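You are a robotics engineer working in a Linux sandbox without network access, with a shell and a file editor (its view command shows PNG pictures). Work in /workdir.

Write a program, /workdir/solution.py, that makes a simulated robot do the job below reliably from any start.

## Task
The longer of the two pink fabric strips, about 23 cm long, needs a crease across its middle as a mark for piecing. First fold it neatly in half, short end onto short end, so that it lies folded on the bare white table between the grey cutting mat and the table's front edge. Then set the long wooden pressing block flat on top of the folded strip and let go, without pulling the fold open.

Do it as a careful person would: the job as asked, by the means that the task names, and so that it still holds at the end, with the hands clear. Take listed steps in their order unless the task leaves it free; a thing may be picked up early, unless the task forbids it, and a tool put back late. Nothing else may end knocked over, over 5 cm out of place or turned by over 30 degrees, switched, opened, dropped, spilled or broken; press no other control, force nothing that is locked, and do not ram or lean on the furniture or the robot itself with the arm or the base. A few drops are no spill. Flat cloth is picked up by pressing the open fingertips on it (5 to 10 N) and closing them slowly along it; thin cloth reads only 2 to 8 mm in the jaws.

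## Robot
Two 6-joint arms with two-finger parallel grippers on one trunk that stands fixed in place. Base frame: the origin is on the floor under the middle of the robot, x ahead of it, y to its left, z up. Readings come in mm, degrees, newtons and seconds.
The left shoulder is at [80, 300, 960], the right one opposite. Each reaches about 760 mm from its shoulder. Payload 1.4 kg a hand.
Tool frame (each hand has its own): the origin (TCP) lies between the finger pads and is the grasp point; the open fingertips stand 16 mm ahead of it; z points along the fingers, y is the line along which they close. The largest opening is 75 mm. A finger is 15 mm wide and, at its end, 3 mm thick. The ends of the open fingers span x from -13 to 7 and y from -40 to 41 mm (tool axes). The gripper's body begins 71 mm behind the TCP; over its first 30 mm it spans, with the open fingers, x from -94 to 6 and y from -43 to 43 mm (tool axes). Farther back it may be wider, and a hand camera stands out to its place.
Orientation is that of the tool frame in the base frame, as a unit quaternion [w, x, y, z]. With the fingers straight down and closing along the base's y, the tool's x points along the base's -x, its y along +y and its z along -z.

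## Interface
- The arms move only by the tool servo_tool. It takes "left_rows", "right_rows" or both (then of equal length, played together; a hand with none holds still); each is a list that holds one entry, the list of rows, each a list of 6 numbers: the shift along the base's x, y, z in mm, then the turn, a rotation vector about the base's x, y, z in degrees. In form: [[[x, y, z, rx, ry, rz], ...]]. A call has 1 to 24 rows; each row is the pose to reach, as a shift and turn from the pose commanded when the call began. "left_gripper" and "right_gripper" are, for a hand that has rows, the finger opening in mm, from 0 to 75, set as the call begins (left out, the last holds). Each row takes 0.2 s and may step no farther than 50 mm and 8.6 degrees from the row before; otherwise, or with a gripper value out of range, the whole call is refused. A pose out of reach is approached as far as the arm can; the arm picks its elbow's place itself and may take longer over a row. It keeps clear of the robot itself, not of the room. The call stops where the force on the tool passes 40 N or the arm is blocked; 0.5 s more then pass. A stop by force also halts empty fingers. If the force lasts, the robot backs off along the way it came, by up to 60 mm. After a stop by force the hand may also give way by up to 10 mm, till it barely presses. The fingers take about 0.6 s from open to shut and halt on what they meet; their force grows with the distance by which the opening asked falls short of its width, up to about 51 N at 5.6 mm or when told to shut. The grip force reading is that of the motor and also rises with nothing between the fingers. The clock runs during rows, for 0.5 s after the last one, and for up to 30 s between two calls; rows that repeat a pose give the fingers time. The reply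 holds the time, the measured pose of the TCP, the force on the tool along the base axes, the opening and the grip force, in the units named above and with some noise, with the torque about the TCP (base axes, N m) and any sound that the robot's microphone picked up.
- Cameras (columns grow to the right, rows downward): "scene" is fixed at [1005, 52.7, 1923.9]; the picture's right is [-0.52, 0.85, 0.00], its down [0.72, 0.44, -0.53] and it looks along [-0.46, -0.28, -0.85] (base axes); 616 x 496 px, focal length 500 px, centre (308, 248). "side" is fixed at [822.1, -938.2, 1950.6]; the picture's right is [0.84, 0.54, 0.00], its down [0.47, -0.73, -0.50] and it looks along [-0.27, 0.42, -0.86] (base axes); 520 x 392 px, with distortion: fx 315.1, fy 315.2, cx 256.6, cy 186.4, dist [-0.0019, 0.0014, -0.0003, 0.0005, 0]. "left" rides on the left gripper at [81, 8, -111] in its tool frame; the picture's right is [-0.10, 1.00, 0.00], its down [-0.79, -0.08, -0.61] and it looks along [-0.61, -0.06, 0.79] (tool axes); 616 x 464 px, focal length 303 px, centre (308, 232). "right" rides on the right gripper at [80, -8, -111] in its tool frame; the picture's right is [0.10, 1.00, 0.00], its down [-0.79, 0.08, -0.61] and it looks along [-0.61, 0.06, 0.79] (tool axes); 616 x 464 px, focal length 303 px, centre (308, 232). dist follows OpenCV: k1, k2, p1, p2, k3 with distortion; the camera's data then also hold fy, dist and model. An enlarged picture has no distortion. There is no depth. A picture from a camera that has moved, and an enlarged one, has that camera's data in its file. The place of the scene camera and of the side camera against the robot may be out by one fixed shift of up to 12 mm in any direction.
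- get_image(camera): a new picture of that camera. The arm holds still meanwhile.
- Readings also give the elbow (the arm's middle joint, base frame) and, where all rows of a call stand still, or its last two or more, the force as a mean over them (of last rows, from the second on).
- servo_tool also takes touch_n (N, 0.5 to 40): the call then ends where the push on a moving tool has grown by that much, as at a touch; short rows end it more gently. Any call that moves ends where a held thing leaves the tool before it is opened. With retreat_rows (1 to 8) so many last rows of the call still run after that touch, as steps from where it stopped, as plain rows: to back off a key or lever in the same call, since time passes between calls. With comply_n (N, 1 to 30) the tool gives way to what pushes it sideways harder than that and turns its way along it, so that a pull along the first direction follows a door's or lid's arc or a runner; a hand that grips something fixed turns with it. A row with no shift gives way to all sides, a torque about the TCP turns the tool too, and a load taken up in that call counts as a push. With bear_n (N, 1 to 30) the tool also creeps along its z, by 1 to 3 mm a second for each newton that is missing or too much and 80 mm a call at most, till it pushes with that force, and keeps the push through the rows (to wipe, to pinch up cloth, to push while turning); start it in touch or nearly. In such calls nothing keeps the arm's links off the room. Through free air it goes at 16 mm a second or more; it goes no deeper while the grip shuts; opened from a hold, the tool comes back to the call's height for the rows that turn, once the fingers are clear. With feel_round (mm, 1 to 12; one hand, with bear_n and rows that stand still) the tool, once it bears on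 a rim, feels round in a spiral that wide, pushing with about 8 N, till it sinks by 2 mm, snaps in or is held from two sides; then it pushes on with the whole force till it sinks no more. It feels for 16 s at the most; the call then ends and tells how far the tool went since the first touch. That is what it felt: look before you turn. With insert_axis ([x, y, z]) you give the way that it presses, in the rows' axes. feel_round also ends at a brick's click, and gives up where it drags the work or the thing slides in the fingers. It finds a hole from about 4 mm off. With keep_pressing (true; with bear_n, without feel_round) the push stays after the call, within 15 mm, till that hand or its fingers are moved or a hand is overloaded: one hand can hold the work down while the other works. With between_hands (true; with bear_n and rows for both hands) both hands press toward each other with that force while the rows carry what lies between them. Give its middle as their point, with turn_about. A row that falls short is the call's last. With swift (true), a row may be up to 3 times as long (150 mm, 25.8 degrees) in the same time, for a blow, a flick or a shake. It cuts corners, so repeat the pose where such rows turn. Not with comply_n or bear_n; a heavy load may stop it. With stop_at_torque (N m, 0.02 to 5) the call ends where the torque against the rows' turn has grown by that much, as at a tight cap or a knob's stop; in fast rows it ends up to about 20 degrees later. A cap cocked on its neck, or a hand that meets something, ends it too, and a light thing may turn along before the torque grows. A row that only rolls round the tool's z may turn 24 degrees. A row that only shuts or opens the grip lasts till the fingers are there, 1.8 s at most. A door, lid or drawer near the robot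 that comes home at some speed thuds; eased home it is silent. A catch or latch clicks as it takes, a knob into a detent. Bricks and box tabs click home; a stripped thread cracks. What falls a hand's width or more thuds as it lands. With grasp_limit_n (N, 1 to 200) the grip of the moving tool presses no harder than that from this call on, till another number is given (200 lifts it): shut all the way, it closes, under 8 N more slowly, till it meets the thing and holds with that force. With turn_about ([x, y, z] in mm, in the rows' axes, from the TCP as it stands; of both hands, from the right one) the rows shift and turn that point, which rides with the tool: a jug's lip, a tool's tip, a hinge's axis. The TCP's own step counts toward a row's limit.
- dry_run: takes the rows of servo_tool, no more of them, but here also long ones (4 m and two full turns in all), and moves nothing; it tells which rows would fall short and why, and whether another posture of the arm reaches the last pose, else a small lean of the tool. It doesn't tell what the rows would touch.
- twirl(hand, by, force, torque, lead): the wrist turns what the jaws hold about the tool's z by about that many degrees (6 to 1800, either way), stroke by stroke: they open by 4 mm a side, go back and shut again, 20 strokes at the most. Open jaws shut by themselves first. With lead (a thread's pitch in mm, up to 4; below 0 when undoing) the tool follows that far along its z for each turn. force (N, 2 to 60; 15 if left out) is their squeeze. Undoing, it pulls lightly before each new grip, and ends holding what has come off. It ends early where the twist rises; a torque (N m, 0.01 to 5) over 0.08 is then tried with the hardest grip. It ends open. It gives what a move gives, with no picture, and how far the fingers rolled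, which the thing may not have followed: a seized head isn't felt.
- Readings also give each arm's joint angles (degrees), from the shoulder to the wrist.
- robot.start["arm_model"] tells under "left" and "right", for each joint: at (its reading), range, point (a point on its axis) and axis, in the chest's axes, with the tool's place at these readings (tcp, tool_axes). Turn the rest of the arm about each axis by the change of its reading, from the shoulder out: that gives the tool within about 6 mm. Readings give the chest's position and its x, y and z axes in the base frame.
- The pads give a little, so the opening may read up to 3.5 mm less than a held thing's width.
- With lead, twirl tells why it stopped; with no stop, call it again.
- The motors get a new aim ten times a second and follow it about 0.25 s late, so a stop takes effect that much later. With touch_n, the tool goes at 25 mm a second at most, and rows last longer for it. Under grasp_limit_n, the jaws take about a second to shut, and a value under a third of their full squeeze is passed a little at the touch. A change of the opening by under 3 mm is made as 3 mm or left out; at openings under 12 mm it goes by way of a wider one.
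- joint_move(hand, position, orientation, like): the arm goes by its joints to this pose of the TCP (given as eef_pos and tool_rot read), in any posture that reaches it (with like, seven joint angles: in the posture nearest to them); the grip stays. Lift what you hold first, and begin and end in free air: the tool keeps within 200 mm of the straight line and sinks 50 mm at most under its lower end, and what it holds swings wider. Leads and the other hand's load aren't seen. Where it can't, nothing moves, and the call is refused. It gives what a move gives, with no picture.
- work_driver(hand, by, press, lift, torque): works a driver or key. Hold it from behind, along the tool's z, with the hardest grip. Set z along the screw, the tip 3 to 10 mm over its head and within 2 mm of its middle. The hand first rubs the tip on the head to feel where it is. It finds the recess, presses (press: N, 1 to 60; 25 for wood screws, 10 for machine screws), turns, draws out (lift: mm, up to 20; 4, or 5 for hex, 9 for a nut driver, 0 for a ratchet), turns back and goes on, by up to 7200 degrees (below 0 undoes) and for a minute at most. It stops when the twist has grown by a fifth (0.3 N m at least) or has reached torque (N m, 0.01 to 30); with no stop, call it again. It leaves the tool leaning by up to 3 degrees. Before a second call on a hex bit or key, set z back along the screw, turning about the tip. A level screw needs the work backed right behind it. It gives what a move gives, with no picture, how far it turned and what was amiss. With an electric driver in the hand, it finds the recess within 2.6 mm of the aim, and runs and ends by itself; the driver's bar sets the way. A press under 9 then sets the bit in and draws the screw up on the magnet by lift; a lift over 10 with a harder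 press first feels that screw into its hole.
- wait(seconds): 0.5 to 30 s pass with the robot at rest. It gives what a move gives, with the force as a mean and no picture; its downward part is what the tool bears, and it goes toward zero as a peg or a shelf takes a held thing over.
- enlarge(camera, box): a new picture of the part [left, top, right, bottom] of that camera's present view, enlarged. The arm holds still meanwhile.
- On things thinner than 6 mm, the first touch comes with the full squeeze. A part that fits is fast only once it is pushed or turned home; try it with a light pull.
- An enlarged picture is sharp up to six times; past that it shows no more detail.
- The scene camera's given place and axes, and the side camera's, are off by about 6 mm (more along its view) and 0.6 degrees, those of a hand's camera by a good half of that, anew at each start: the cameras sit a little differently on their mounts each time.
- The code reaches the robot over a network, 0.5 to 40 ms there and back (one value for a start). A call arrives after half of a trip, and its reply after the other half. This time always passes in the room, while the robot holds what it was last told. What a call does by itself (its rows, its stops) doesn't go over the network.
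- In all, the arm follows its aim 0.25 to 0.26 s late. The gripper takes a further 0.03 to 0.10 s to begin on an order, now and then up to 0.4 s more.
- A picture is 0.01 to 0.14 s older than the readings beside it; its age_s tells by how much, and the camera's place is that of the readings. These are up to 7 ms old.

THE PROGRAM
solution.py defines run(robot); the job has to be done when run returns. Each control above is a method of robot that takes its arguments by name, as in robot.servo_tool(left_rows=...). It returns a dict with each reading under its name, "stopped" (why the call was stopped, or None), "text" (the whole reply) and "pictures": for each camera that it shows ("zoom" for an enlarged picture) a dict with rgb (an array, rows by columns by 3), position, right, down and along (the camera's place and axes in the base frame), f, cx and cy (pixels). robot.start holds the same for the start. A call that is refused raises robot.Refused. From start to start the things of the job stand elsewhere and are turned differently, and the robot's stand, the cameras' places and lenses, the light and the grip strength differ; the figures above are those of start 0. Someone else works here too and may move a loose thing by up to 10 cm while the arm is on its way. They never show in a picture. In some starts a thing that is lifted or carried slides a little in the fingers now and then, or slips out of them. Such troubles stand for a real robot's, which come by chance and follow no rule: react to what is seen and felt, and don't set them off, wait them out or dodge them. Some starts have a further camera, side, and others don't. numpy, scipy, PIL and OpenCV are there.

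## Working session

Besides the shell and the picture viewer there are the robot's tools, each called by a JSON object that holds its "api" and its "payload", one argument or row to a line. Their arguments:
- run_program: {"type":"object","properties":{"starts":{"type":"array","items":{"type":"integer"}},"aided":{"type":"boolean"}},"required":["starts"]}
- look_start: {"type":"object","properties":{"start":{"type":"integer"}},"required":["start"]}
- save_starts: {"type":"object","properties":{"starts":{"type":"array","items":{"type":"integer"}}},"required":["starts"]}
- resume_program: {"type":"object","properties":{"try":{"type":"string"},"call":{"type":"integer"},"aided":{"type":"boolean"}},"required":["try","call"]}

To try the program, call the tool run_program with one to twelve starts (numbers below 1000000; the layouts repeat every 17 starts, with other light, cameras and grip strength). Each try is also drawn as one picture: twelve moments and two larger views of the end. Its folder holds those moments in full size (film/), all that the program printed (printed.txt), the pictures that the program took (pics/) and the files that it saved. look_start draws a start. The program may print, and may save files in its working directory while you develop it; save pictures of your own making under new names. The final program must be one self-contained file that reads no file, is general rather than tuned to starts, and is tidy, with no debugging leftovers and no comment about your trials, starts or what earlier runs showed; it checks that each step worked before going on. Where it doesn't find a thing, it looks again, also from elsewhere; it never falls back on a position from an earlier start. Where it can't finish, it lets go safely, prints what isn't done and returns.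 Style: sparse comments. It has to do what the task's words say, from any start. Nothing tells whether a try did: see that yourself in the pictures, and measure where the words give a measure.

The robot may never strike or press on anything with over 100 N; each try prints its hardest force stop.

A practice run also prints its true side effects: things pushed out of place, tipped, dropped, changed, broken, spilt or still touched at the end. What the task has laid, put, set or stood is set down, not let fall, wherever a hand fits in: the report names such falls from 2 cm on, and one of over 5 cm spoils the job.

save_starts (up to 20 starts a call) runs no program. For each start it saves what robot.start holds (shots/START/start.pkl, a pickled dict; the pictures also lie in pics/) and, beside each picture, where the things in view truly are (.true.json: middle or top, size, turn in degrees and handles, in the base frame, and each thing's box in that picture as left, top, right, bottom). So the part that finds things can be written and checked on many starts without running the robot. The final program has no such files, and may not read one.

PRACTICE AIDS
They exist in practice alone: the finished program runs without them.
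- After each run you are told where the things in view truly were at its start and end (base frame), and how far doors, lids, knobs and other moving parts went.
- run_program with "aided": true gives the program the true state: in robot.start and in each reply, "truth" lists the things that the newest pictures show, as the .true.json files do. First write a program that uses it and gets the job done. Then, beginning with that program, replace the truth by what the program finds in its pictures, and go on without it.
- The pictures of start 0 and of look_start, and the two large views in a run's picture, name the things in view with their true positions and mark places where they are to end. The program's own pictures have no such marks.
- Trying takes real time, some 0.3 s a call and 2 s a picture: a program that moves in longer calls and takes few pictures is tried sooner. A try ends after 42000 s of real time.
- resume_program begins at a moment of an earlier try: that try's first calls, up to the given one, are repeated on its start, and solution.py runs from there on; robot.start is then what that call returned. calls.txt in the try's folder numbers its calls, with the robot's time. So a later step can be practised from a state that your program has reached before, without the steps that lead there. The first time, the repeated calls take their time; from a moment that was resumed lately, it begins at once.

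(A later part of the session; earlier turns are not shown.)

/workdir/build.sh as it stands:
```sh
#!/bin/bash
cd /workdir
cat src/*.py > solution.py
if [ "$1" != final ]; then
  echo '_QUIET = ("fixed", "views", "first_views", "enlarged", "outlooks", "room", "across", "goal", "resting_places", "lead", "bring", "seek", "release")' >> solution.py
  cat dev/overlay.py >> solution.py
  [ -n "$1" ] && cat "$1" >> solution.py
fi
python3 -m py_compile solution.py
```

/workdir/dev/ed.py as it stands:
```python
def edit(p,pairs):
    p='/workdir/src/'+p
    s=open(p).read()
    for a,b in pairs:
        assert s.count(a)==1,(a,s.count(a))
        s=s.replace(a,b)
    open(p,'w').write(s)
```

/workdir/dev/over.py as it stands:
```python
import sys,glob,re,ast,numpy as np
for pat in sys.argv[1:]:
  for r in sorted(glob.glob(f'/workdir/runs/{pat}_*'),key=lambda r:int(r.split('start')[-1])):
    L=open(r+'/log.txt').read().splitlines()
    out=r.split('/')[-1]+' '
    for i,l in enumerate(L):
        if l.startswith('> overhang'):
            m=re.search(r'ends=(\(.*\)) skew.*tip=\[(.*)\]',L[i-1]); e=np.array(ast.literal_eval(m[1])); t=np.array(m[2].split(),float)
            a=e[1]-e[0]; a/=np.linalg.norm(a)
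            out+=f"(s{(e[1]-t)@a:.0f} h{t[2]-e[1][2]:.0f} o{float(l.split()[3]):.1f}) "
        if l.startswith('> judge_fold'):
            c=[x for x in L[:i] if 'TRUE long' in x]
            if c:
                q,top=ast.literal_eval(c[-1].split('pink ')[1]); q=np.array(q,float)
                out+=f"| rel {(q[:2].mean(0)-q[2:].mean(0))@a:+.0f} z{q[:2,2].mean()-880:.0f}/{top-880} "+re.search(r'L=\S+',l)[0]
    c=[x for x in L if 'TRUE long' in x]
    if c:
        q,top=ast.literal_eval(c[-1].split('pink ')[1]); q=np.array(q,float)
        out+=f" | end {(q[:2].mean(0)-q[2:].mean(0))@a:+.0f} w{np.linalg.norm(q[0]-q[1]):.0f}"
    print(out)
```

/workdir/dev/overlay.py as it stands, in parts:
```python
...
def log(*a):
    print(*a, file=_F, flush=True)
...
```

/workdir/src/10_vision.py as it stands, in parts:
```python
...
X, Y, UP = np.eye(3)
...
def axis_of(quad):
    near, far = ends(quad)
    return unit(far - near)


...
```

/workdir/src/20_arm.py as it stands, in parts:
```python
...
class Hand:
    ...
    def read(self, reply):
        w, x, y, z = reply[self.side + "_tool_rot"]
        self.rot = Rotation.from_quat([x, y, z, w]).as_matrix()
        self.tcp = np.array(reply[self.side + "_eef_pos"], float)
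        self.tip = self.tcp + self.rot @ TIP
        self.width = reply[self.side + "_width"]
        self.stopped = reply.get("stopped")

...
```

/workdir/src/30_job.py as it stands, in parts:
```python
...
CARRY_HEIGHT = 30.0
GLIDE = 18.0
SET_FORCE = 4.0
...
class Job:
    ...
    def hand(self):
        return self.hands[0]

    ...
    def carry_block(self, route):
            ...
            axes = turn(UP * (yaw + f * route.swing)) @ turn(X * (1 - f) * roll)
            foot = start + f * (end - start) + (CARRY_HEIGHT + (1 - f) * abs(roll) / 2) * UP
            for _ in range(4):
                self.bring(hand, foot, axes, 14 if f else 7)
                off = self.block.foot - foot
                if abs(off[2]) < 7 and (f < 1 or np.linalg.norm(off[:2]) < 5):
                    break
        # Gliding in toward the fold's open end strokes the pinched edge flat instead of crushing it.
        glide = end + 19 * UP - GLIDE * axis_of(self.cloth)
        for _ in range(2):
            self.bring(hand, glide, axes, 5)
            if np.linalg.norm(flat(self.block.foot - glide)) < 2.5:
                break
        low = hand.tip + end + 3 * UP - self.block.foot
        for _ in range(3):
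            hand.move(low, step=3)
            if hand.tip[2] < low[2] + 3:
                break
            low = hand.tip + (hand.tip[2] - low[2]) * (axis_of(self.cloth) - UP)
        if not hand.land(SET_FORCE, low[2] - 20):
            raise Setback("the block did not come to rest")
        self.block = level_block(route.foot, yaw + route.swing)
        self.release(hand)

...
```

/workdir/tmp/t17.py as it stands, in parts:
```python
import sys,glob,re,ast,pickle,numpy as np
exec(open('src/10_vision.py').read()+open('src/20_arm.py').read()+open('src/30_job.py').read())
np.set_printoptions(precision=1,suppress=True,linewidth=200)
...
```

{"api": "run_program", "payload": {
  "starts": [254,257,258,259,260,261,262,263,264,265,266,267],
  "aided": true
}}

```text
start 254: the program ran to its end; ended at 64 s after 62 calls; force stops 0; side effects: none; picture: runs/022_start254/film.png
truly, at the start (base frame, mm): long pink fabric strip middle [470.0, -318.0, 880.0], its own corners [[458.0, -436.0, 880.0], [520.0, -425.0, 880.0], [482.0, -204.0, 880.0], [420.0, -207.0, 880.0]], 100% lying open; cutting table front strip top [425.0, -500.0, 880.0], turned -90.0 degrees; wooden pressing clapper middle [438.0, -96.0, 900.0], turned 175.0 degrees
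truly, at the end (base frame, mm): long pink fabric strip middle [445.0, -272.0, 880.0], its own corners [[403.0, -229.0, 881.0], [465.0, -215.0, 881.0], [463.0, -212.0, 880.0], [401.0, -218.0, 880.0]], 56% lying open; cutting table front strip top [425.0, -500.0, 880.0], turned -90.0 degrees; wooden pressing clapper middle [441.0, -267.0, 901.0], turned 103.0 degrees

start 257: the program ran to its end; ended at 67 s after 66 calls; force stops 0; side effects: none; picture: runs/022_start257/film.png
truly, at the start (base frame, mm): long pink fabric strip middle [470.0, -318.0, 880.0], its own corners [[458.0, -436.0, 880.0], [520.0, -425.0, 880.0], [482.0, -204.0, 880.0], [420.0, -207.0, 880.0]], 100% lying open; cutting table front strip top [425.0, -500.0, 880.0], turned -90.0 degrees; wooden pressing clapper middle [396.0, -117.0, 900.0], turned -15.0 degrees
truly, at the end (base frame, mm): long pink fabric strip middle [450.0, -256.0, 880.0], its own corners [[407.0, -211.0, 881.0], [469.0, -196.0, 881.0], [469.0, -200.0, 880.0], [407.0, -206.0, 880.0]], 53% lying open; cutting table front strip top [425.0, -500.0, 880.0], turned -90.0 degrees; wooden pressing clapper middle [451.0, -260.0, 901.0], turned -76.0 degrees

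start 258: the program ran to its end; ended at 92 s after 81 calls; force stops 0; side effects: none; picture: runs/022_start258/film.png
truly, at the start (base frame, mm): long pink fabric strip middle [470.0, -318.0, 880.0], its own corners [[458.0, -436.0, 880.0], [520.0, -425.0, 880.0], [482.0, -204.0, 880.0], [420.0, -207.0, 880.0]], 100% lying open; cutting table front strip top [425.0, -500.0, 880.0], turned -90.0 degrees; wooden pressing clapper middle [422.0, -86.0, 900.0], turned -86.0 degrees
truly, at the end (base frame, mm): long pink fabric strip middle [435.0, -288.0, 880.0], its own corners [[384.0, -248.0, 881.0], [442.0, -223.0, 881.0], [446.0, -232.0, 880.0], [386.0, -248.0, 880.0]], 55% lying open; cutting table front strip top [425.0, -500.0, 880.0], turned -90.0 degrees; wooden pressing clapper middle [436.0, -291.0, 901.0], turned -69.0 degrees
! carry_block: Setback('the right arm was stopped in row 5 (right hand): the held thing left the tool; the commanded pose is now t

start 259: the program ran to its end; ended at 87 s after 82 calls; force stops 0; side effects: none; picture: runs/022_start259/film.png
truly, at the start (base frame, mm): long pink fabric strip middle [470.0, -318.0, 880.0], its own corners [[458.0, -436.0, 880.0], [520.0, -425.0, 880.0], [482.0, -204.0, 880.0], [420.0, -207.0, 880.0]], 100% lying open; cutting table front strip top [425.0, -500.0, 880.0], turned -90.0 degrees; wooden pressing clapper middle [492.0, -92.0, 900.0], turned -103.0 degrees
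truly, at the end (base frame, mm): long pink fabric strip middle [421.0, -277.0, 880.0], its own corners [[395.0, -217.0, 881.0], [457.0, -222.0, 881.0], [453.0, -231.0, 880.0], [392.0, -220.0, 880.0]], 56% lying open; cutting table front strip top [425.0, -500.0, 880.0], turned -90.0 degrees; wooden pressing clapper middle [424.0, -273.0, 901.0], turned -95.0 degrees
! take_block: Setback('the block was moved')

start 260: the program ran to its end; ended at 134 s after 113 calls; force stops 0; side effects: none; picture: runs/022_start260/film.png
truly, at the start (base frame, mm): long pink fabric strip middle [470.0, -318.0, 880.0], its own corners [[458.0, -436.0, 880.0], [520.0, -425.0, 880.0], [482.0, -204.0, 880.0], [420.0, -207.0, 880.0]], 100% lying open; cutting table front strip top [425.0, -500.0, 880.0], turned -90.0 degrees; wooden pressing clapper middle [500.0, -15.0, 900.0], turned 92.0 degrees
truly, at the end (base frame, mm): long pink fabric strip middle [455.0, -264.0, 880.0], its own corners [[415.0, -214.0, 881.0], [477.0, -204.0, 881.0], [480.0, -211.0, 880.0], [417.0, -211.0, 880.0]], 54% lying open; cutting table front strip top [425.0, -500.0, 880.0], turned -90.0 degrees; wooden pressing clapper middle [456.0, -268.0, 901.0], turned 98.0 degrees
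! carry_block: Setback('the left arm was stopped in row 5 (left hand): the held thing left the tool; the commanded pose is now the
! carry_block: Setback('the right arm was stopped in row 6 (right hand): the held thing left the tool; the commanded pose is now t

start 261: the program ran to its end; ended at 97 s after 88 calls; force stops 0; side effects: none; picture: runs/022_start261/film.png
truly, at the start (base frame, mm): long pink fabric strip middle [470.0, -318.0, 880.0], its own corners [[458.0, -436.0, 880.0], [520.0, -425.0, 880.0], [482.0, -204.0, 880.0], [420.0, -207.0, 880.0]], 100% lying open; cutting table front strip top [425.0, -500.0, 880.0], turned -90.0 degrees; wooden pressing clapper middle [435.0, -34.0, 900.0], turned -99.0 degrees
truly, at the end (base frame, mm): long pink fabric strip middle [426.0, -272.0, 880.0], its own corners [[387.0, -231.0, 881.0], [425.0, -212.0, 881.0], [433.0, -214.0, 880.0], [374.0, -234.0, 880.0]], 53% lying open; cutting table front strip top [425.0, -500.0, 880.0], turned -90.0 degrees; wooden pressing clapper middle [432.0, -278.0, 901.0], turned -65.0 degrees
! carry_block: Setback('the right arm was stopped in row 5 (right hand): the held thing left the tool; the commanded pose is now t

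start 262: the program ran to its end; ended at 83 s after 74 calls; force stops 0; side effects: none; picture: runs/022_start262/film.png
truly, at the start (base frame, mm): long pink fabric strip middle [470.0, -318.0, 880.0], its own corners [[458.0, -436.0, 880.0], [520.0, -425.0, 880.0], [482.0, -204.0, 880.0], [420.0, -207.0, 880.0]], 100% lying open; cutting table front strip top [425.0, -500.0, 880.0], turned -90.0 degrees; wooden pressing clapper middle [467.0, -68.0, 900.0], turned -92.0 degrees
truly, at the end (base frame, mm): long pink fabric strip middle [425.0, -275.0, 880.0], its own corners [[373.0, -241.0, 881.0], [429.0, -216.0, 881.0], [434.0, -214.0, 880.0], [374.0, -232.0, 880.0]], 55% lying open; cutting table front strip top [425.0, -500.0, 880.0], turned -90.0 degrees; wooden pressing clapper middle [427.0, -283.0, 901.0], turned -63.0 degrees
! see_block: Setback('the block was not where it had been seen')

start 263: the program ran to its end; ended at 68 s after 65 calls; force stops 0; side effects: none; picture: runs/022_start263/film.png
truly, at the start (base frame, mm): long pink fabric strip middle [470.0, -368.0, 880.0], its own corners [[458.0, -486.0, 880.0], [520.0, -475.0, 880.0], [482.0, -254.0, 880.0], [420.0, -257.0, 880.0]], 100% lying open; cutting table front strip top [425.0, -550.0, 880.0], turned -90.0 degrees; wooden pressing clapper middle [443.0, -65.0, 900.0], turned 87.0 degrees
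truly, at the end (base frame, mm): long pink fabric strip middle [429.0, -320.0, 880.0], its own corners [[377.0, -284.0, 881.0], [434.0, -257.0, 881.0], [438.0, -262.0, 880.0], [378.0, -278.0, 880.0]], 53% lying open; cutting table front strip top [425.0, -550.0, 880.0], turned -90.0 degrees; wooden pressing clapper middle [437.0, -327.0, 901.0], turned 113.0 degrees

start 264: the program ran to its end; ended at 79 s after 76 calls; force stops 0; side effects: none; picture: runs/022_start264/film.png
truly, at the start (base frame, mm): long pink fabric strip middle [470.0, -318.0, 880.0], its own corners [[458.0, -436.0, 880.0], [520.0, -425.0, 880.0], [482.0, -204.0, 880.0], [420.0, -207.0, 880.0]], 100% lying open; cutting table front strip top [425.0, -500.0, 880.0], turned -90.0 degrees; wooden pressing clapper middle [438.0, 1.0, 900.0], turned -72.0 degrees
truly, at the end (base frame, mm): long pink fabric strip middle [436.0, -271.0, 880.0], its own corners [[389.0, -233.0, 881.0], [448.0, -212.0, 881.0], [447.0, -211.0, 880.0], [386.0, -225.0, 880.0]], 54% lying open; cutting table front strip top [425.0, -500.0, 880.0], turned -90.0 degrees; wooden pressing clapper middle [434.0, -267.0, 901.0], turned 108.0 degrees

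start 265: the program ran to its end; ended at 127 s after 115 calls; force stops 0; side effects: none; picture: runs/022_start265/film.png
truly, at the start (base frame, mm): long pink fabric strip middle [470.0, -318.0, 880.0], its own corners [[458.0, -436.0, 880.0], [520.0, -425.0, 880.0], [482.0, -204.0, 880.0], [420.0, -207.0, 880.0]], 100% lying open; cutting table front strip top [425.0, -500.0, 880.0], turned -90.0 degrees; wooden pressing clapper middle [473.0, -34.0, 900.0], turned 83.0 degrees
truly, at the end (base frame, mm): long pink fabric strip middle [453.0, -251.0, 880.0], its own corners [[415.0, -205.0, 881.0], [478.0, -197.0, 881.0], [477.0, -194.0, 880.0], [415.0, -193.0, 880.0]], 55% lying open; cutting table front strip top [425.0, -500.0, 880.0], turned -90.0 degrees; wooden pressing clapper middle [447.0, -255.0, 901.0], turned 98.0 degrees
! carry_block: Setback('the block slid in the fingers')
! carry_block: Setback('the right arm was stopped in row 1 (right hand): the held thing left the tool; the commanded pose is now t

start 266: the program ran to its end; ended at 71 s after 64 calls; force stops 0; side effects: none; picture: runs/022_start266/film.png
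truly, at the start (base frame, mm): long pink fabric strip middle [470.0, -318.0, 880.0], its own corners [[458.0, -436.0, 880.0], [520.0, -425.0, 880.0], [482.0, -204.0, 880.0], [420.0, -207.0, 880.0]], 100% lying open; cutting table front strip top [425.0, -500.0, 880.0], turned -90.0 degrees; wooden pressing clapper middle [372.0, -133.0, 900.0], turned 99.0 degrees
truly, at the end (base frame, mm): long pink fabric strip middle [462.0, -294.0, 880.0], its own corners [[412.0, -254.0, 882.0], [470.0, -232.0, 881.0], [472.0, -237.0, 880.0], [412.0, -255.0, 880.0]], 54% lying open; cutting table front strip top [425.0, -500.0, 880.0], turned -90.0 degrees; wooden pressing clapper middle [472.0, -304.0, 901.0], turned 108.0 degrees

start 267: the program ran to its end; ended at 69 s after 65 calls; force stops 0; side effects: none; picture: runs/022_start267/film.png
truly, at the start (base frame, mm): long pink fabric strip middle [470.0, -268.0, 880.0], its own corners [[458.0, -386.0, 880.0], [520.0, -375.0, 880.0], [482.0, -154.0, 880.0], [420.0, -157.0, 880.0]], 100% lying open; cutting table front strip top [425.0, -450.0, 880.0], turned -90.0 degrees; wooden pressing clapper middle [400.0, -48.0, 900.0], turned -165.0 degrees
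truly, at the end (base frame, mm): long pink fabric strip middle [439.0, -222.0, 880.0], its own corners [[393.0, -180.0, 881.0], [454.0, -164.0, 881.0], [455.0, -164.0, 880.0], [394.0, -173.0, 880.0]], 54% lying open; cutting table front strip top [425.0, -450.0, 880.0], turned -90.0 degrees; wooden pressing clapper middle [433.0, -214.0, 901.0], turned 105.0 degrees
```

```bash
cd /workdir && python3 dev/summ.py 022 | cut -c1-200; python3 dev/over.py 022; grep "TRUE long\|judge\|^!" runs/022_start261/log.txt | cut -c1-150; cat tmp/t14.py
```

```text
022_start254 L16 corners 11,4 w 64/62 01-23 along -7 side -0 top 881 | blk z901 tilt 0 along +8 side -3 | J:T L=1.7 W=0.5 pinch1 take1
022_start257 L2  corners 5,4 w 64/62 01-23 along -0 side +0 top 881 | blk z901 tilt 0 along -1 side -1 | J:T L=-1.5 W=0.5 pinch1 take1
022_start258 L3  corners 2,10 w 63/62 01-23 along +5 side +1 top 881 | blk z901 tilt 0 along +0 side +1 | J:T L=-3.2 W=-1.5 pinch1 take2 REACH1
022_start259 L4  corners 4,10 w 62/62 01-23 along +6 side -3 top 881 | blk z901 tilt 0 along +7 side +4 | J:T L=-3.1 W=1.1 pinch1 take1 REACH1
022_start260 L5  corners 4,8 w 63/63 01-23 along +2 side +2 top 881 | blk z901 tilt 0 along -1 side +1 | J:T L=-1.2 W=-0.5 T L=-1.7 W=-1.3 T L=-1.7 W=-1.3 pinch1 take3 LEFT
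022_start261 L6  corners 13,8 w 42/62 01-23 along +1 side -3 top 881 | blk z901 tilt 0 along -4 side +1 | J:T L=-1.7 W=1.8 T L=-2.1 W=0.5 pinch1 take2 REACH1
022_start262 L7  corners 9,5 w 61/63 01-23 along -4 side +5 top 881 | blk z901 tilt 0 along -5 side -4 | J:T L=0.7 W=-0.4 T L=0.4 W=-1.9 pinch1 take1 REACH1
022_start263 L8  corners 6,6 w 63/62 01-23 along +1 side +2 top 881 | blk z901 tilt 0 along -7 side +6 | J:T L=-1.1 W=1.0 pinch1 take1 REACH1
022_start264 L9  corners 9,1 w 63/63 01-23 along -5 side -1 top 881 | blk z901 tilt 0 along +8 side +1 | J:T L=0.1 W=0.9 pinch1 take1
022_start265 L10 corners 12,3 w 64/62 01-23 along -7 side +1 top 882 | blk z901 tilt 0 along +0 side -7 | J:T L=1.6 W=-0.7 T L=0.8 W=-2.1 T L=1.1 W=-2.4 pinch1 take3
022_start266 L11 corners 1,5 w 62/63 01-23 along +3 side +0 top 882 | blk z901 tilt 0 along -9 side +11 | J:T L=-2.8 W=-0.2 pinch1 take1
022_start267 L12 corners 7,1 w 63/62 01-23 along -3 side +2 top 881 | blk z901 tilt 0 along +13 side -3 | J:T L=0.1 W=-0.1 pinch1 take1
022_start254 (s64 h46 o-19.7) (s32 h13 o-4.4) (s28 h12 o-1.8) | rel -11 z11/13 L=1.7 | end -7 w64
022_start257 (s60 h46 o-11.6) (s34 h12 o-5.2) (s30 h9 o-4.5) (s31 h10 o-5.0) (s26 h11 o-0.5) | rel -7 z11/13 L=-1.5 | end -0 w64
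022_start258 (s62 h46 o-15.7) (s34 h13 o-7.9) (s26 h9 o-5.5) (s20 h10 o-0.2) | rel -4 z11/14 L=-3.2 | end +5 w63
022_start259 (s64 h46 o-12.3) (s39 h12 o-5.7) (s35 h9 o-10.0) (s33 h10 o-9.5) (s31 h11 o-8.4) (s22 h13 o4.1) | rel +0 z11/15 L=-3.1 | end +5 w62
022_start260 (s62 h44 o-21.0) (s30 h12 o-6.1) (s23 h11 o0.1) | rel -7 z11/14 L=-1.2| rel -7 z11/14 L=-1.7| rel -7 z11/14 L=-1.7 | end +2 w63
022_start261 (s64 h46 o-23.1) (s32 h12 o-9.7) (s21 h11 o-1.6) | rel -6 z12/15 L=-1.7| rel -6 z12/15 L=-2.1 | end +1 w42
022_start262 (s63 h47 o-14.5) (s35 h12 o-5.1) (s30 h10 o-3.3) (s26 h11 o-0.5) | rel -10 z11/13 L=0.7| rel -10 z11/13 L=0.4 | end -4 w61
022_start263 (s63 h47 o-21.3) (s27 h11 o-2.5) (s27 h11 o-2.5) (s25 h11 o-0.4) | rel -8 z11/15 L=-1.1 | end +1 w63
022_start264 (s61 h46 o-16.0) (s32 h12 o-4.4) (s28 h10 o-2.0) (s27 h10 o-0.8) | rel -10 z11/12 L=0.1 | end -5 w63
022_start265 (s60 h46 o-13.6) (s33 h15 o-3.0) (s31 h10 o-3.4) (s29 h9 o-3.5) (s29 h10 o-3.5) (s30 h10 o-3.8) (s29 h11 o-3.4) | rel -10 z10/12 L=1.6| rel -10 z10/12 L=0.8| rel -10 z10/12 L=1.1 | end -7 w64
022_start266 (s62 h46 o-19.3) (s31 h10 o-6.5) (s23 h11 o1.0) | rel -5 z11/15 L=-2.8 | end +3 w62
022_start267 (s66 h43 o-24.6) (s31 h12 o-4.3) (s26 h12 o-0.7) | rel -9 z11/15 L=0.1 | end -3 w63
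    TRUE long pink ([[458, -436, 880], [520, -425, 880], [482, -204, 880], [420, -207, 880]], 880)
    TRUE long pink ([[458, -436, 880], [521, -425, 880], [482, -204, 880], [419, -207, 880]], 880)
    TRUE long pink ([[482, -436, 897], [514, -427, 880], [440, -231, 880], [380, -249, 880]], 897)
    TRUE long pink ([[459, -428, 916], [506, -413, 902], [437, -216, 880], [376, -231, 880]], 918)
    TRUE long pink ([[456, -343, 973], [498, -330, 959], [434, -215, 880], [374, -233, 880]], 974)
    TRUE long pink ([[420, -304, 935], [459, -277, 922], [433, -214, 880], [374, -234, 880]], 936)
    TRUE long pink ([[406, -275, 901], [447, -248, 890], [433, -214, 880], [374, -234, 880]], 902)
    TRUE long pink ([[403, -266, 900], [444, -238, 889], [433, -214, 880], [374, -234, 880]], 901)
    TRUE long pink ([[381, -239, 891], [436, -218, 892], [433, -214, 880], [374, -234, 880]], 895)
> judge_fold -> True mid=[ 428.3 -272.3  881.5] yaw=114.2 L=-1.7 W=1.8
! carry_block: Setback('the right arm was stopped in row 5 (right hand): the held thing left the tool; the commanded pose is now the measured one')
> judge_fold -> True mid=[ 426.9 -273.2  881.5] yaw=115.1 L=-2.1 W=0.5
    TRUE long pink ([[380, -236, 888], [435, -214, 889], [433, -214, 880], [374, -234, 880]], 889)
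    TRUE long pink ([[387, -232, 881], [425, -212, 882], [433, -215, 880], [374, -234, 880]], 882)
    TRUE long pink ([[387, -231, 881], [425, -212, 881], [433, -214, 880], [374, -234, 880]], 881)
import pickle,numpy as np,cv2,glob,sys,json,re,ast
exec(open('src/10_vision.py').read())
ims=[]
for r in sorted(sum([glob.glob(f'runs/{p}_*') for p in sys.argv[1:]],[])):
    L=open(r+'/log.txt').read().splitlines(); P={p[0]:p for p in pickle.load(open(r+'/pics.pkl','rb'))}
    n=None
    for i,l in enumerate(L):
        m=re.match(r'  #(\d+) get_image (right|left)',l)
        if m: n=int(m[1])
        if 'TRUE long' in l: q,top=ast.literal_eval(l.split('pink ')[1]); q=np.array(q,float)
        if l.startswith('> judge_fold'):
            m=re.search(r'mid=\[(.*)\] yaw=(\S+) L=(\S+)',l); mid=np.array(m[1].split(),float); along=direction(float(m[2]))
            pic=balanced(P[n][1]); blob=cloth_near(pic,mid)
            tone=cv2.GaussianBlur(pinkness(pic['colour']),(0,0),2)
            core=ndimage.binary_erosion(blob,iterations=3)
            pts=on_plane(pic,pixels(core),mid[2]+2); a=(pts-mid)@along; b=(pts-mid)@np.cross(UP,along); t=tone[core]
            base=np.median(t[(abs(a)<25)&(abs(b)<20)])
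            deep=(t>base+0.07)&(a>0)&(abs(b)<22)
            area=deep.sum()/((abs(a-45)<5)&(abs(b)<22)).sum()*10
            print(r[5:],f'rel {(q[:2].mean(0)-q[2:].mean(0))@along:+.0f} L={m[3]} base {base:.3f} max {np.percentile(t,99.5):.3f} exposed {area:.1f}')
            u,v=project(pic,mid).astype(int); ims.append(cv2.copyMakeBorder(pic['rgb'],100,100,100,100,0)[v+25:v+175,u-25:u+225,::-1])
while len(ims)%7: ims.append(0*ims[0])
cv2.imwrite('tmp/a.png',np.vstack([np.hstack(ims[i:i+7]) for i in range(0,len(ims),7)]))
```

```bash
cd /workdir && python3 tmp/t14.py 022; grep -n "" runs/022_start261/log.txt | sed -n '150,200p' | cut -c1-200
```

```text
022_start254 rel -11 L=1.7 base 0.169 max 0.369 exposed 12.0
022_start257 rel -7 L=-1.5 base 0.164 max 0.360 exposed 7.1
022_start258 rel -4 L=-3.2 base 0.146 max 0.355 exposed 5.5
022_start259 rel +1 L=-3.1 base 0.154 max 0.344 exposed 0.0
022_start260 rel -7 L=-1.2 base 0.167 max 0.359 exposed 5.7
022_start260 rel -7 L=-1.7 base 0.170 max 0.363 exposed 5.1
022_start260 rel -7 L=-1.7 base 0.167 max 0.357 exposed 5.2
022_start261 rel -6 L=-1.7 base 0.149 max 0.354 exposed 6.3
022_start261 rel -6 L=-2.1 base 0.147 max 0.355 exposed 5.6
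022_start262 rel -9 L=0.7 base 0.163 max 0.361 exposed 9.8
022_start262 rel -9 L=0.4 base 0.155 max 0.359 exposed 9.5
022_start263 rel -8 L=-1.1 base 0.157 max 0.355 exposed 8.5
022_start264 rel -10 L=0.1 base 0.162 max 0.356 exposed 9.9
022_start265 rel -10 L=1.6 base 0.171 max 0.370 exposed 10.9
022_start265 rel -10 L=0.8 base 0.170 max 0.366 exposed 10.3
022_start265 rel -10 L=1.1 base 0.171 max 0.376 exposed 10.4
022_start266 rel -5 L=-2.8 base 0.142 max 0.343 exposed 6.6
022_start267 rel -9 L=0.1 base 0.169 max 0.373 exposed 10.2
150:  #63 get_image right
151:> held_block -> Block([453.2, -4.2, 913.2] yaw -94.1 tilt [-0.4 -0.7] s 0.92) 
152:  #64 t=71.0 r n=5 d=[ -5.1 -67.8   1.8   0.3  -1.1   7.2] g=None b=None tcp=[449.6, -80.2, 936.0] F=[10.3, 5.3, -0.9] w=59.4/54.1  
153:    TRUE wooden pr ([450, -77, 922], -87, 1)
154:  #65 get_image right
155:> held_block -> Block([448.4, -70.3, 907.6] yaw -87.3 tilt [-0.9 -0.4] s 0.98) 
156:  #66 t=71.7 r n=1 d=[-1.5 -1.6  7.5  0.4 -0.9  0.4] g=None b=None tcp=[448.3, -80.9, 943.9] F=[5.6, 2.9, -1.7] w=59.4/53.9  
157:    TRUE wooden pr ([449, -77, 930], -86, 1)
158:  #67 get_image right
159:> held_block -> Block([447.5, -70.4, 915.3] yaw -86.9 tilt [-0.1  0.2] s 0.92) 
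160:  #68 t=73.3 r n=5 d=[ -5.9 -68.1  -0.1  -0.7  -0.8   7.3] g=None b=None tcp=[444.9, -149.8, 945.9] F=[6.3, 3.0, -1.7] w=59.4/53.8  
161:    TRUE wooden pr ([444, -145, 933], -79, 1)
162:  #69 get_image right
163:> held_block -> Block([443.0, -139.4, 917.3] yaw -79.6 tilt [0.2 0.4] s 0.94) 
164:  #70 t=74.9 r n=5 d=[ -8.1 -65.9  -2.   -1.1  -0.6   7.3] g=None b=None tcp=[437.2, -215.3, 946.9] F=[6.6, 0.6, -2.0] w=59.4/53.9  
165:    TRUE wooden pr ([435, -209, 936], -72, 2)
166:  #71 get_image right
167:> held_block -> Block([433.9, -205.3, 918.5] yaw -72.3 tilt [-0.1  0.7] s 0.93) 
168:  #72 t=76.4 r n=5 d=[ -6.1 -66.8  -3.1  -1.4  -1.    7.3] g=None b=None tcp=[431.2, -281.3, 943.8] F=[8.8, 0.3, -1.7] w=59.4/53.8  
169:    TRUE wooden pr ([429, -272, 934], -64, 3)
170:  #73 get_image right
171:> held_block -> Block([427.2, -271.7, 915.3] yaw -64.8 tilt [0.6 1.2] s 0.95) 
172:  #74 t=78.0 r n=5 d=[  7.3 -17.1 -11.   -1.5  -0.   -0.1] g=None b=None tcp=[434.0, -297.6, 940.1] F=[-2.7, 0.1, -3.7] w=59.4/53.7  
173:    TRUE wooden pr ([432, -288, 931], -64, 2)
174:  #75 get_image right
175:> held_block -> Block([430.1, -288.7, 911.3] yaw -64.9 tilt [ 0.4 -0.2] s 0.92) 
176:  #76 t=79.0 r n=2 d=[ 4.7 -0.8 -7.2  0.   0.4  0. ] g=None b=None tcp=[436.6, -297.8, 930.5] F=[-5.0, 0.7, -4.9] w=59.4/54.1  
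177:    TRUE wooden pr ([434, -289, 922], -64, 2)
178:  #77 get_image right
179:> held_block -> Block([432.5, -289.1, 901.7] yaw -64.9 tilt [-0.3  0.1] s 0.93) 
180:  #78 t=81.1 r n=8 d=[ -5.5  15.9 -13.5   0.    0.    0. ] g=None b=None tcp=[435.6, -284.8, 917.3] F=[5.3, -1.2, -0.9] w=59.4/54.0  
181:    TRUE long pink ([[380, -236, 888], [435, -214, 889], [433, -214, 880], [374, -234, 880]], 889)
182:    TRUE wooden pr ([433, -279, 908], -65, 1)
183:  #79 t=82.8 r n=6 d=[0. 0. 0. 0. 0. 0.] g=None b=4.0 tcp=[434.6, -284.6, 910.5] F=[4.89, -0.72, 1.25] w=59.4/54.0  
184:    TRUE long pink ([[387, -232, 881], [425, -212, 882], [433, -215, 880], [374, -234, 880]], 882)
185:    TRUE wooden pr ([432, -278, 901], -65, 1)
186:  #80 t=84.6 r n=6 d=[0. 0. 0. 0. 0. 0.] g=None b=4.0 tcp=[434.8, -284.6, 910.2] F=[3.54, -0.52, 2.79] w=59.4/53.9  
187:    TRUE wooden pr ([432, -278, 901], -65, 2)
188:  #81 t=87.1 r n=5 d=[0. 0. 0. 0. 0. 0.] g=75.0 b=None tcp=[434.0, -285.2, 910.9] F=[-0.22, -0.14, -0.03] w=75.1/0.1  
189:    TRUE long pink ([[387, -231, 881], [425, -212, 881], [433, -214, 880], [374, -234, 880]], 881)
190:    TRUE wooden pr ([432, -278, 901], -65, 0)
191:  #82 t=89.2 r n=8 d=[  7.6 -18.1  60.8  -0.1  -0.1  -0. ] g=None b=None tcp=[442.1, -298.9, 970.1] F=[-6.0, 1.7, -3.4] w=75.1/0.0  
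192:> carry_block -> None 
193:  #83 t=90.2 r n=2 d=[  8.8 -27.5   7.   -6.   -1.1  -0. ] g=75.0 b=None tcp=[448.8, -317.7, 975.2] F=[-6.7, 0.5, -2.6] w=75.1/0.1 REACH 
194:  #84 get_image right
195:> find_block -> Block([428.8, -279.3, 878.8] yaw -65.2 tilt [-1.7 -0.1] s 0.97) 
196:> see_block -> [4.0, -5.0, -2.7] Block([430.9, -278.2, 878.8] yaw -65.2 tilt [-0. -0.] s 0.97) skew=[-0.7  1.3  0.6]
197:> view_block -> 6.97 
198:> move_block -> None 
199:> step -> False 
200:> block_on_fold -> True 
```

View /workdir/tmp/a.png

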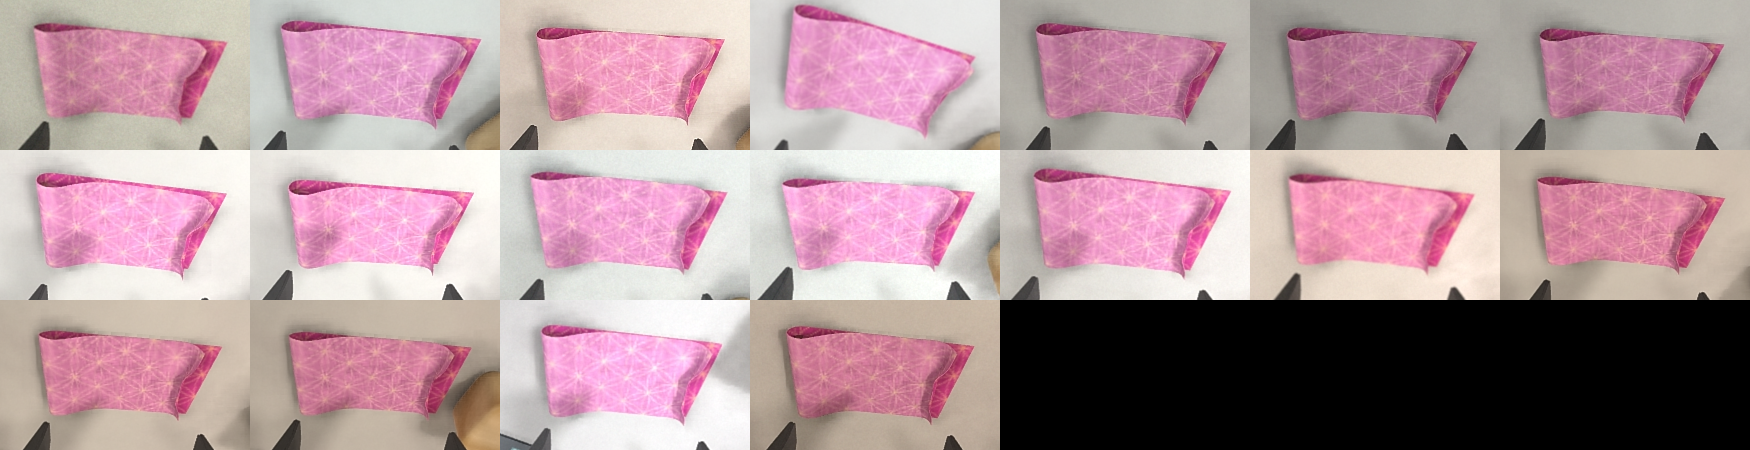

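```bash
cd /workdir && cat > tmp/t18.py <<'E'
import sys,glob,re,ast,numpy as np
for r in sorted(sum((glob.glob(f'runs/{p}_*') for p in sys.argv[1:]),[])):
    L=open(r+'/log.txt').read().splitlines()
    i=max(k for k,l in enumerate(L) if l.startswith('> carry_block'))
    j=max(k for k in range(i) if L[k].startswith('> held_block'))
    out=[]; blk=None; 
    for l in L[:j]:
        if 'TRUE wooden' in l: blk=ast.literal_eval(l.split('pr ')[1])
    est=float(re.search(r'Block\(\[\S+ \S+ ([\d.]+)',L[j])[1])
    out.append(f'est {est:.0f} true {blk[0][2]-20} t{blk[2]} |')
    for l in L[j:i]:
        m=re.search(r'#\d+ .* d=\[(.*?)\] g=(\S+) b=(\S+) tcp=\[.*?, .*?, (.*?)\]',l)
        if m:
            if m[2]!='None': break
            out.append(('land' if m[3]!='None' else f'mv{float(m[1].split()[2]):.0f}')+f':{float(m[4]):.0f}')
        if 'TRUE wooden' in l: out[-1]+=f"({ast.literal_eval(l.split('pr ')[1])[0][2]-900})"
    q=np.array(ast.literal_eval([l for l in L if 'TRUE long' in l][-1].split('pink ')[1])[0],float)
    print(r[5:],*out,'w',round(np.linalg.norm(q[0]-q[1])))
E
python3 tmp/t18.py 019 020 021 022
```

```text
019_start240 est 895 true 899 t0 | mv-14:911(7) land:904(1) land:904 w 63
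019_start241 est 906 true 911 t2 | mv-25:907(6) land:902(1) land:902(1) w 63
019_start242 est 903 true 903 t0 | mv-18:916(9) mv-4:912(5) land:908(1) land:908 w 63
019_start243 est 908 true 910 t2 | mv-24:903(2) land:903 w 62
019_start244 est 911 true 910 t2 | mv-24:908(3) land:906(1) land:906 w 63
019_start245 est 907 true 909 t1 | mv-25:911(2) land:910(1) land:910 w 62
019_start246 est 908 true 911 t2 | mv-25:910(6) land:905(1) land:904(1) w 62
019_start247 est 898 true 902 t2 | mv-17:911(8) land:904(2) land:904(1) w 62
019_start248 est 903 true 906 t1 | mv-21:905(4) land:902(2) land:902 w 63
019_start249 est 896 true 900 t2 | mv-16:902(1) land:902 w 63
019_start250 est 896 true 896 t2 | mv-11:916(5) land:912(2) land:912 w 62
019_start251 est 901 true 907 t1 | mv-20:906(3) land:904(1) land:904 w 63
020_start105 est 900 true 903 t1 | mv-19:908(1) land:908 w 63
020_start122 est 898 true 901 t1 | mv-16:904(5) land:900(1) land:900 w 63
020_start13 est 901 true 905 t1 | mv-20:910(1) land:908(1) land:908 w 63
020_start131 est 903 true 905 t2 | mv-18:914(3) land:912(2) land:912(2) w 62
020_start138 est 898 true 904 t1 | mv-17:905(1) land:904(1) w 62
020_start4 est 909 true 912 t1 | mv-24:921(7) land:915(1) land:915(1) w 64
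021_start252 est 901 true 901 t1 | mv-15:910(1) land:909(1) land:909 w 64
021_start253 est 909 true 911 t2 | mv-25:908(3) land:905(1) land:905 w 62
021_start254 est 900 true 902 t1 | mv-15:920(15) mv-8:911(7) land:906(2) land:905(1) w 62
021_start255 est 910 true 911 t2 | mv-25:902(1) land:902 w 62
021_start256 est 902 true 905 t1 | mv-19:918(9) land:911(2) land:911(2) w 61
021_start4 est 906 true 907 t1 | mv-21:910(3) land:907(1) land:906(1) land:906(1) w 63
022_start254 est 905 true 907 t1 | mv-20:911(7) land:905(1) land:904 w 64
022_start257 est 896 true 900 t0 | mv-14:911(7) land:905(1) land:904 w 64
022_start258 est 900 true 904 t1 | mv-18:906(2) land:904(1) land:904(1) w 63
022_start259 est 904 true 903 t1 | mv-18:910(10) mv-5:907(7) land:902(1) land:902(1) w 62
022_start260 est 907 true 908 t2 | mv-23:910(2) land:909 land:909 w 63
022_start261 est 902 true 902 t2 | mv-14:917(8) land:910(1) land:910(1) w 42
022_start262 est 899 true 903 t1 | mv-16:908(6) land:902(1) land:902 w 61
022_start263 est 899 true 902 t1 | mv-16:906(1) land:906(2) w 63
022_start264 est 902 true 906 t2 | mv-19:918(7) land:911(1) land:911(2) w 63
022_start265 est 899 true 903 t0 | mv-17:911(11) mv-5:907(8) land:900(1) land:900 w 64
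022_start266 est 897 true 902 t1 | mv-16:904(2) land:904(1) land:903 w 62
022_start267 est 905 true 907 t1 | mv-21:919(9) mv-4:914(4) land:910(1) land:910 w 63
```

```bash
cd /workdir && PYTHONPATH=dev python3 - <<'E'
from ed import edit
edit('30_job.py',[('low = hand.tip + end + 3 * UP - self.block.foot','low = hand.tip + end - self.block.foot'),
('glide = end + 19 * UP - GLIDE * axis_of(self.cloth)','glide = end + GLIDE * (UP - axis_of(self.cloth))'),
('GLIDE = 18.0','GLIDE = 19.0'),
('''            if hand.tip[2] < low[2] + 3:
''','''            if hand.tip[2] < low[2] + 5:
''')])
E
./build.sh
```

```text
(no output)
```

{"api": "run_program", "payload": {
  "starts": [261,268,269,270,271,272,273,274,275,276,277,278],
  "aided": true
}}

```text
start 261: the program ran to its end; ended at 68 s after 63 calls; force stops 0; side effects: none; picture: runs/023_start261/film.png
truly, at the start (base frame, mm): long pink fabric strip middle [470.0, -318.0, 880.0], its own corners [[458.0, -436.0, 880.0], [520.0, -425.0, 880.0], [482.0, -204.0, 880.0], [420.0, -207.0, 880.0]], 100% lying open; cutting table front strip top [425.0, -500.0, 880.0], turned -90.0 degrees; wooden pressing clapper middle [435.0, -34.0, 900.0], turned -99.0 degrees
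truly, at the end (base frame, mm): long pink fabric strip middle [452.0, -265.0, 880.0], its own corners [[414.0, -214.0, 881.0], [465.0, -212.0, 881.0], [474.0, -212.0, 880.0], [414.0, -214.0, 880.0]], 52% lying open; cutting table front strip top [425.0, -500.0, 880.0], turned -90.0 degrees; wooden pressing clapper middle [454.0, -277.0, 901.0], turned -81.0 degrees

start 268: the program ran to its end; ended at 74 s after 70 calls; force stops 0; side effects: none; picture: runs/023_start268/film.png
truly, at the start (base frame, mm): long pink fabric strip middle [470.0, -318.0, 880.0], its own corners [[458.0, -436.0, 880.0], [520.0, -425.0, 880.0], [482.0, -204.0, 880.0], [420.0, -207.0, 880.0]], 100% lying open; cutting table front strip top [425.0, -500.0, 880.0], turned -90.0 degrees; wooden pressing clapper middle [388.0, -99.0, 900.0], turned 107.0 degrees
truly, at the end (base frame, mm): long pink fabric strip middle [454.0, -286.0, 880.0], its own corners [[409.0, -240.0, 881.0], [470.0, -223.0, 881.0], [470.0, -232.0, 880.0], [408.0, -241.0, 880.0]], 55% lying open; cutting table front strip top [425.0, -500.0, 880.0], turned -90.0 degrees; wooden pressing clapper middle [454.0, -293.0, 901.0], turned -76.0 degrees

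start 269: the program ran to its end; ended at 112 s after 98 calls; force stops 0; side effects: none; picture: runs/023_start269/film.png
truly, at the start (base frame, mm): long pink fabric strip middle [470.0, -318.0, 880.0], its own corners [[458.0, -436.0, 880.0], [520.0, -425.0, 880.0], [482.0, -204.0, 880.0], [420.0, -207.0, 880.0]], 100% lying open; cutting table front strip top [425.0, -500.0, 880.0], turned -90.0 degrees; wooden pressing clapper middle [417.0, -139.0, 900.0], turned -112.0 degrees
truly, at the end (base frame, mm): long pink fabric strip middle [474.0, -316.0, 881.0], its own corners [[441.0, -274.0, 881.0], [493.0, -272.0, 885.0], [491.0, -258.0, 880.0], [429.0, -264.0, 880.0]], 53% lying open; cutting table front strip top [425.0, -500.0, 880.0], turned -90.0 degrees; wooden pressing clapper middle [464.0, -312.0, 901.0], turned -71.0 degrees
! carry_block: Setback('the right arm was stopped in row 5 (right hand): the held thing left the tool; the commanded pose is now t
! carry_block: Setback('the right arm was stopped in row 4 (right hand): the held thing left the tool; the commanded pose is now t

start 270: the program ran to its end; ended at 75 s after 73 calls; force stops 0; side effects: none; picture: runs/023_start270/film.png
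truly, at the start (base frame, mm): long pink fabric strip middle [470.0, -318.0, 880.0], its own corners [[458.0, -436.0, 880.0], [520.0, -425.0, 880.0], [482.0, -204.0, 880.0], [420.0, -207.0, 880.0]], 100% lying open; cutting table front strip top [425.0, -500.0, 880.0], turned -90.0 degrees; wooden pressing clapper middle [450.0, -65.0, 900.0], turned -23.0 degrees
truly, at the end (base frame, mm): long pink fabric strip middle [446.0, -268.0, 880.0], its own corners [[404.0, -224.0, 881.0], [465.0, -209.0, 881.0], [466.0, -211.0, 880.0], [404.0, -216.0, 880.0]], 54% lying open; cutting table front strip top [425.0, -500.0, 880.0], turned -90.0 degrees; wooden pressing clapper middle [448.0, -270.0, 901.0], turned -78.0 degrees
! take_block: Setback('the block was moved')

start 271: the program ran to its end; ended at 73 s after 74 calls; force stops 0; side effects: none; picture: runs/023_start271/film.png
truly, at the start (base frame, mm): long pink fabric strip middle [470.0, -318.0, 880.0], its own corners [[458.0, -436.0, 880.0], [520.0, -425.0, 880.0], [482.0, -204.0, 880.0], [420.0, -207.0, 880.0]], 100% lying open; cutting table front strip top [425.0, -500.0, 880.0], turned -90.0 degrees; wooden pressing clapper middle [438.0, -96.0, 900.0], turned 175.0 degrees
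truly, at the end (base frame, mm): long pink fabric strip middle [443.0, -264.0, 880.0], its own corners [[400.0, -221.0, 881.0], [461.0, -207.0, 881.0], [462.0, -206.0, 880.0], [400.0, -211.0, 880.0]], 54% lying open; cutting table front strip top [425.0, -500.0, 880.0], turned -90.0 degrees; wooden pressing clapper middle [441.0, -254.0, 901.0], turned 101.0 degrees

start 272: the program ran to its end; ended at 71 s after 65 calls; force stops 0; side effects: none; picture: runs/023_start272/film.png
truly, at the start (base frame, mm): long pink fabric strip middle [470.0, -318.0, 880.0], its own corners [[458.0, -436.0, 880.0], [520.0, -425.0, 880.0], [482.0, -204.0, 880.0], [420.0, -207.0, 880.0]], 100% lying open; cutting table front strip top [425.0, -500.0, 880.0], turned -90.0 degrees; wooden pressing clapper middle [446.0, 33.0, 900.0], turned 71.0 degrees
truly, at the end (base frame, mm): long pink fabric strip middle [439.0, -269.0, 880.0], its own corners [[394.0, -227.0, 881.0], [453.0, -211.0, 881.0], [454.0, -210.0, 880.0], [393.0, -220.0, 880.0]], 53% lying open; cutting table front strip top [425.0, -500.0, 880.0], turned -90.0 degrees; wooden pressing clapper middle [439.0, -277.0, 901.0], turned 107.0 degrees

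start 273: the program ran to its end; ended at 113 s after 92 calls; force stops 0; side effects: none; picture: runs/023_start273/film.png
truly, at the start (base frame, mm): long pink fabric strip middle [470.0, -318.0, 880.0], its own corners [[458.0, -436.0, 880.0], [520.0, -425.0, 880.0], [482.0, -204.0, 880.0], [420.0, -207.0, 880.0]], 100% lying open; cutting table front strip top [425.0, -500.0, 880.0], turned -90.0 degrees; wooden pressing clapper middle [414.0, -69.0, 900.0], turned 110.0 degrees
truly, at the end (base frame, mm): long pink fabric strip middle [458.0, -266.0, 880.0], its own corners [[418.0, -220.0, 881.0], [480.0, -211.0, 881.0], [480.0, -208.0, 880.0], [418.0, -210.0, 880.0]], 55% lying open; cutting table front strip top [425.0, -500.0, 880.0], turned -90.0 degrees; wooden pressing clapper middle [453.0, -273.0, 901.0], turned 99.0 degrees

start 274: the program ran to its end; ended at 69 s after 69 calls; force stops 0; side effects: none; picture: runs/023_start274/film.png
truly, at the start (base frame, mm): long pink fabric strip middle [470.0, -318.0, 880.0], its own corners [[458.0, -436.0, 880.0], [520.0, -425.0, 880.0], [482.0, -204.0, 880.0], [420.0, -207.0, 880.0]], 100% lying open; cutting table front strip top [425.0, -500.0, 880.0], turned -90.0 degrees; wooden pressing clapper middle [396.0, -117.0, 900.0], turned -15.0 degrees
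truly, at the end (base frame, mm): long pink fabric strip middle [453.0, -257.0, 880.0], its own corners [[412.0, -210.0, 881.0], [473.0, -198.0, 881.0], [475.0, -203.0, 880.0], [413.0, -205.0, 880.0]], 53% lying open; cutting table front strip top [425.0, -500.0, 880.0], turned -90.0 degrees; wooden pressing clapper middle [453.0, -260.0, 901.0], turned -80.0 degrees

start 275: the program ran to its end; ended at 70 s after 63 calls; force stops 0; side effects: none; picture: runs/023_start275/film.png
truly, at the start (base frame, mm): long pink fabric strip middle [470.0, -318.0, 880.0], its own corners [[458.0, -436.0, 880.0], [520.0, -425.0, 880.0], [482.0, -204.0, 880.0], [420.0, -207.0, 880.0]], 100% lying open; cutting table front strip top [425.0, -500.0, 880.0], turned -90.0 degrees; wooden pressing clapper middle [422.0, -86.0, 900.0], turned -86.0 degrees
truly, at the end (base frame, mm): long pink fabric strip middle [460.0, -282.0, 880.0], its own corners [[419.0, -234.0, 881.0], [481.0, -224.0, 881.0], [482.0, -227.0, 880.0], [420.0, -230.0, 880.0]], 53% lying open; cutting table front strip top [425.0, -500.0, 880.0], turned -90.0 degrees; wooden pressing clapper middle [462.0, -290.0, 901.0], turned -80.0 degrees

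start 276: the program ran to its end; ended at 72 s after 65 calls; force stops 0; side effects: none; picture: runs/023_start276/film.png
truly, at the start (base frame, mm): long pink fabric strip middle [470.0, -318.0, 880.0], its own corners [[458.0, -436.0, 880.0], [520.0, -425.0, 880.0], [482.0, -204.0, 880.0], [420.0, -207.0, 880.0]], 100% lying open; cutting table front strip top [425.0, -500.0, 880.0], turned -90.0 degrees; wooden pressing clapper middle [492.0, -92.0, 900.0], turned -103.0 degrees
truly, at the end (base frame, mm): long pink fabric strip middle [450.0, -292.0, 880.0], its own corners [[405.0, -252.0, 881.0], [465.0, -233.0, 881.0], [466.0, -233.0, 880.0], [404.0, -242.0, 880.0]], 55% lying open; cutting table front strip top [425.0, -500.0, 880.0], turned -90.0 degrees; wooden pressing clapper middle [450.0, -297.0, 901.0], turned -75.0 degrees

start 277: the program ran to its end; ended at 76 s after 72 calls; force stops 0; side effects: none; picture: runs/023_start277/film.png
truly, at the start (base frame, mm): long pink fabric strip middle [470.0, -318.0, 880.0], its own corners [[458.0, -436.0, 880.0], [520.0, -425.0, 880.0], [482.0, -204.0, 880.0], [420.0, -207.0, 880.0]], 100% lying open; cutting table front strip top [425.0, -500.0, 880.0], turned -90.0 degrees; wooden pressing clapper middle [500.0, -15.0, 900.0], turned 92.0 degrees
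truly, at the end (base frame, mm): long pink fabric strip middle [443.0, -259.0, 880.0], its own corners [[412.0, -202.0, 880.0], [474.0, -200.0, 881.0], [470.0, -211.0, 880.0], [408.0, -207.0, 880.0]], 57% lying open; cutting table front strip top [425.0, -500.0, 880.0], turned -90.0 degrees; wooden pressing clapper middle [442.0, -263.0, 901.0], turned 92.0 degrees

start 278: the program ran to its end; ended at 71 s after 64 calls; force stops 0; side effects: none; picture: runs/023_start278/film.png
truly, at the start (base frame, mm): long pink fabric strip middle [470.0, -318.0, 880.0], its own corners [[458.0, -436.0, 880.0], [520.0, -425.0, 880.0], [482.0, -204.0, 880.0], [420.0, -207.0, 880.0]], 100% lying open; cutting table front strip top [425.0, -500.0, 880.0], turned -90.0 degrees; wooden pressing clapper middle [435.0, -34.0, 900.0], turned -99.0 degrees
truly, at the end (base frame, mm): long pink fabric strip middle [442.0, -268.0, 880.0], its own corners [[400.0, -224.0, 881.0], [451.0, -209.0, 881.0], [460.0, -211.0, 880.0], [398.0, -219.0, 880.0]], 51% lying open; cutting table front strip top [425.0, -500.0, 880.0], turned -90.0 degrees; wooden pressing clapper middle [446.0, -272.0, 901.0], turned -77.0 degrees
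```

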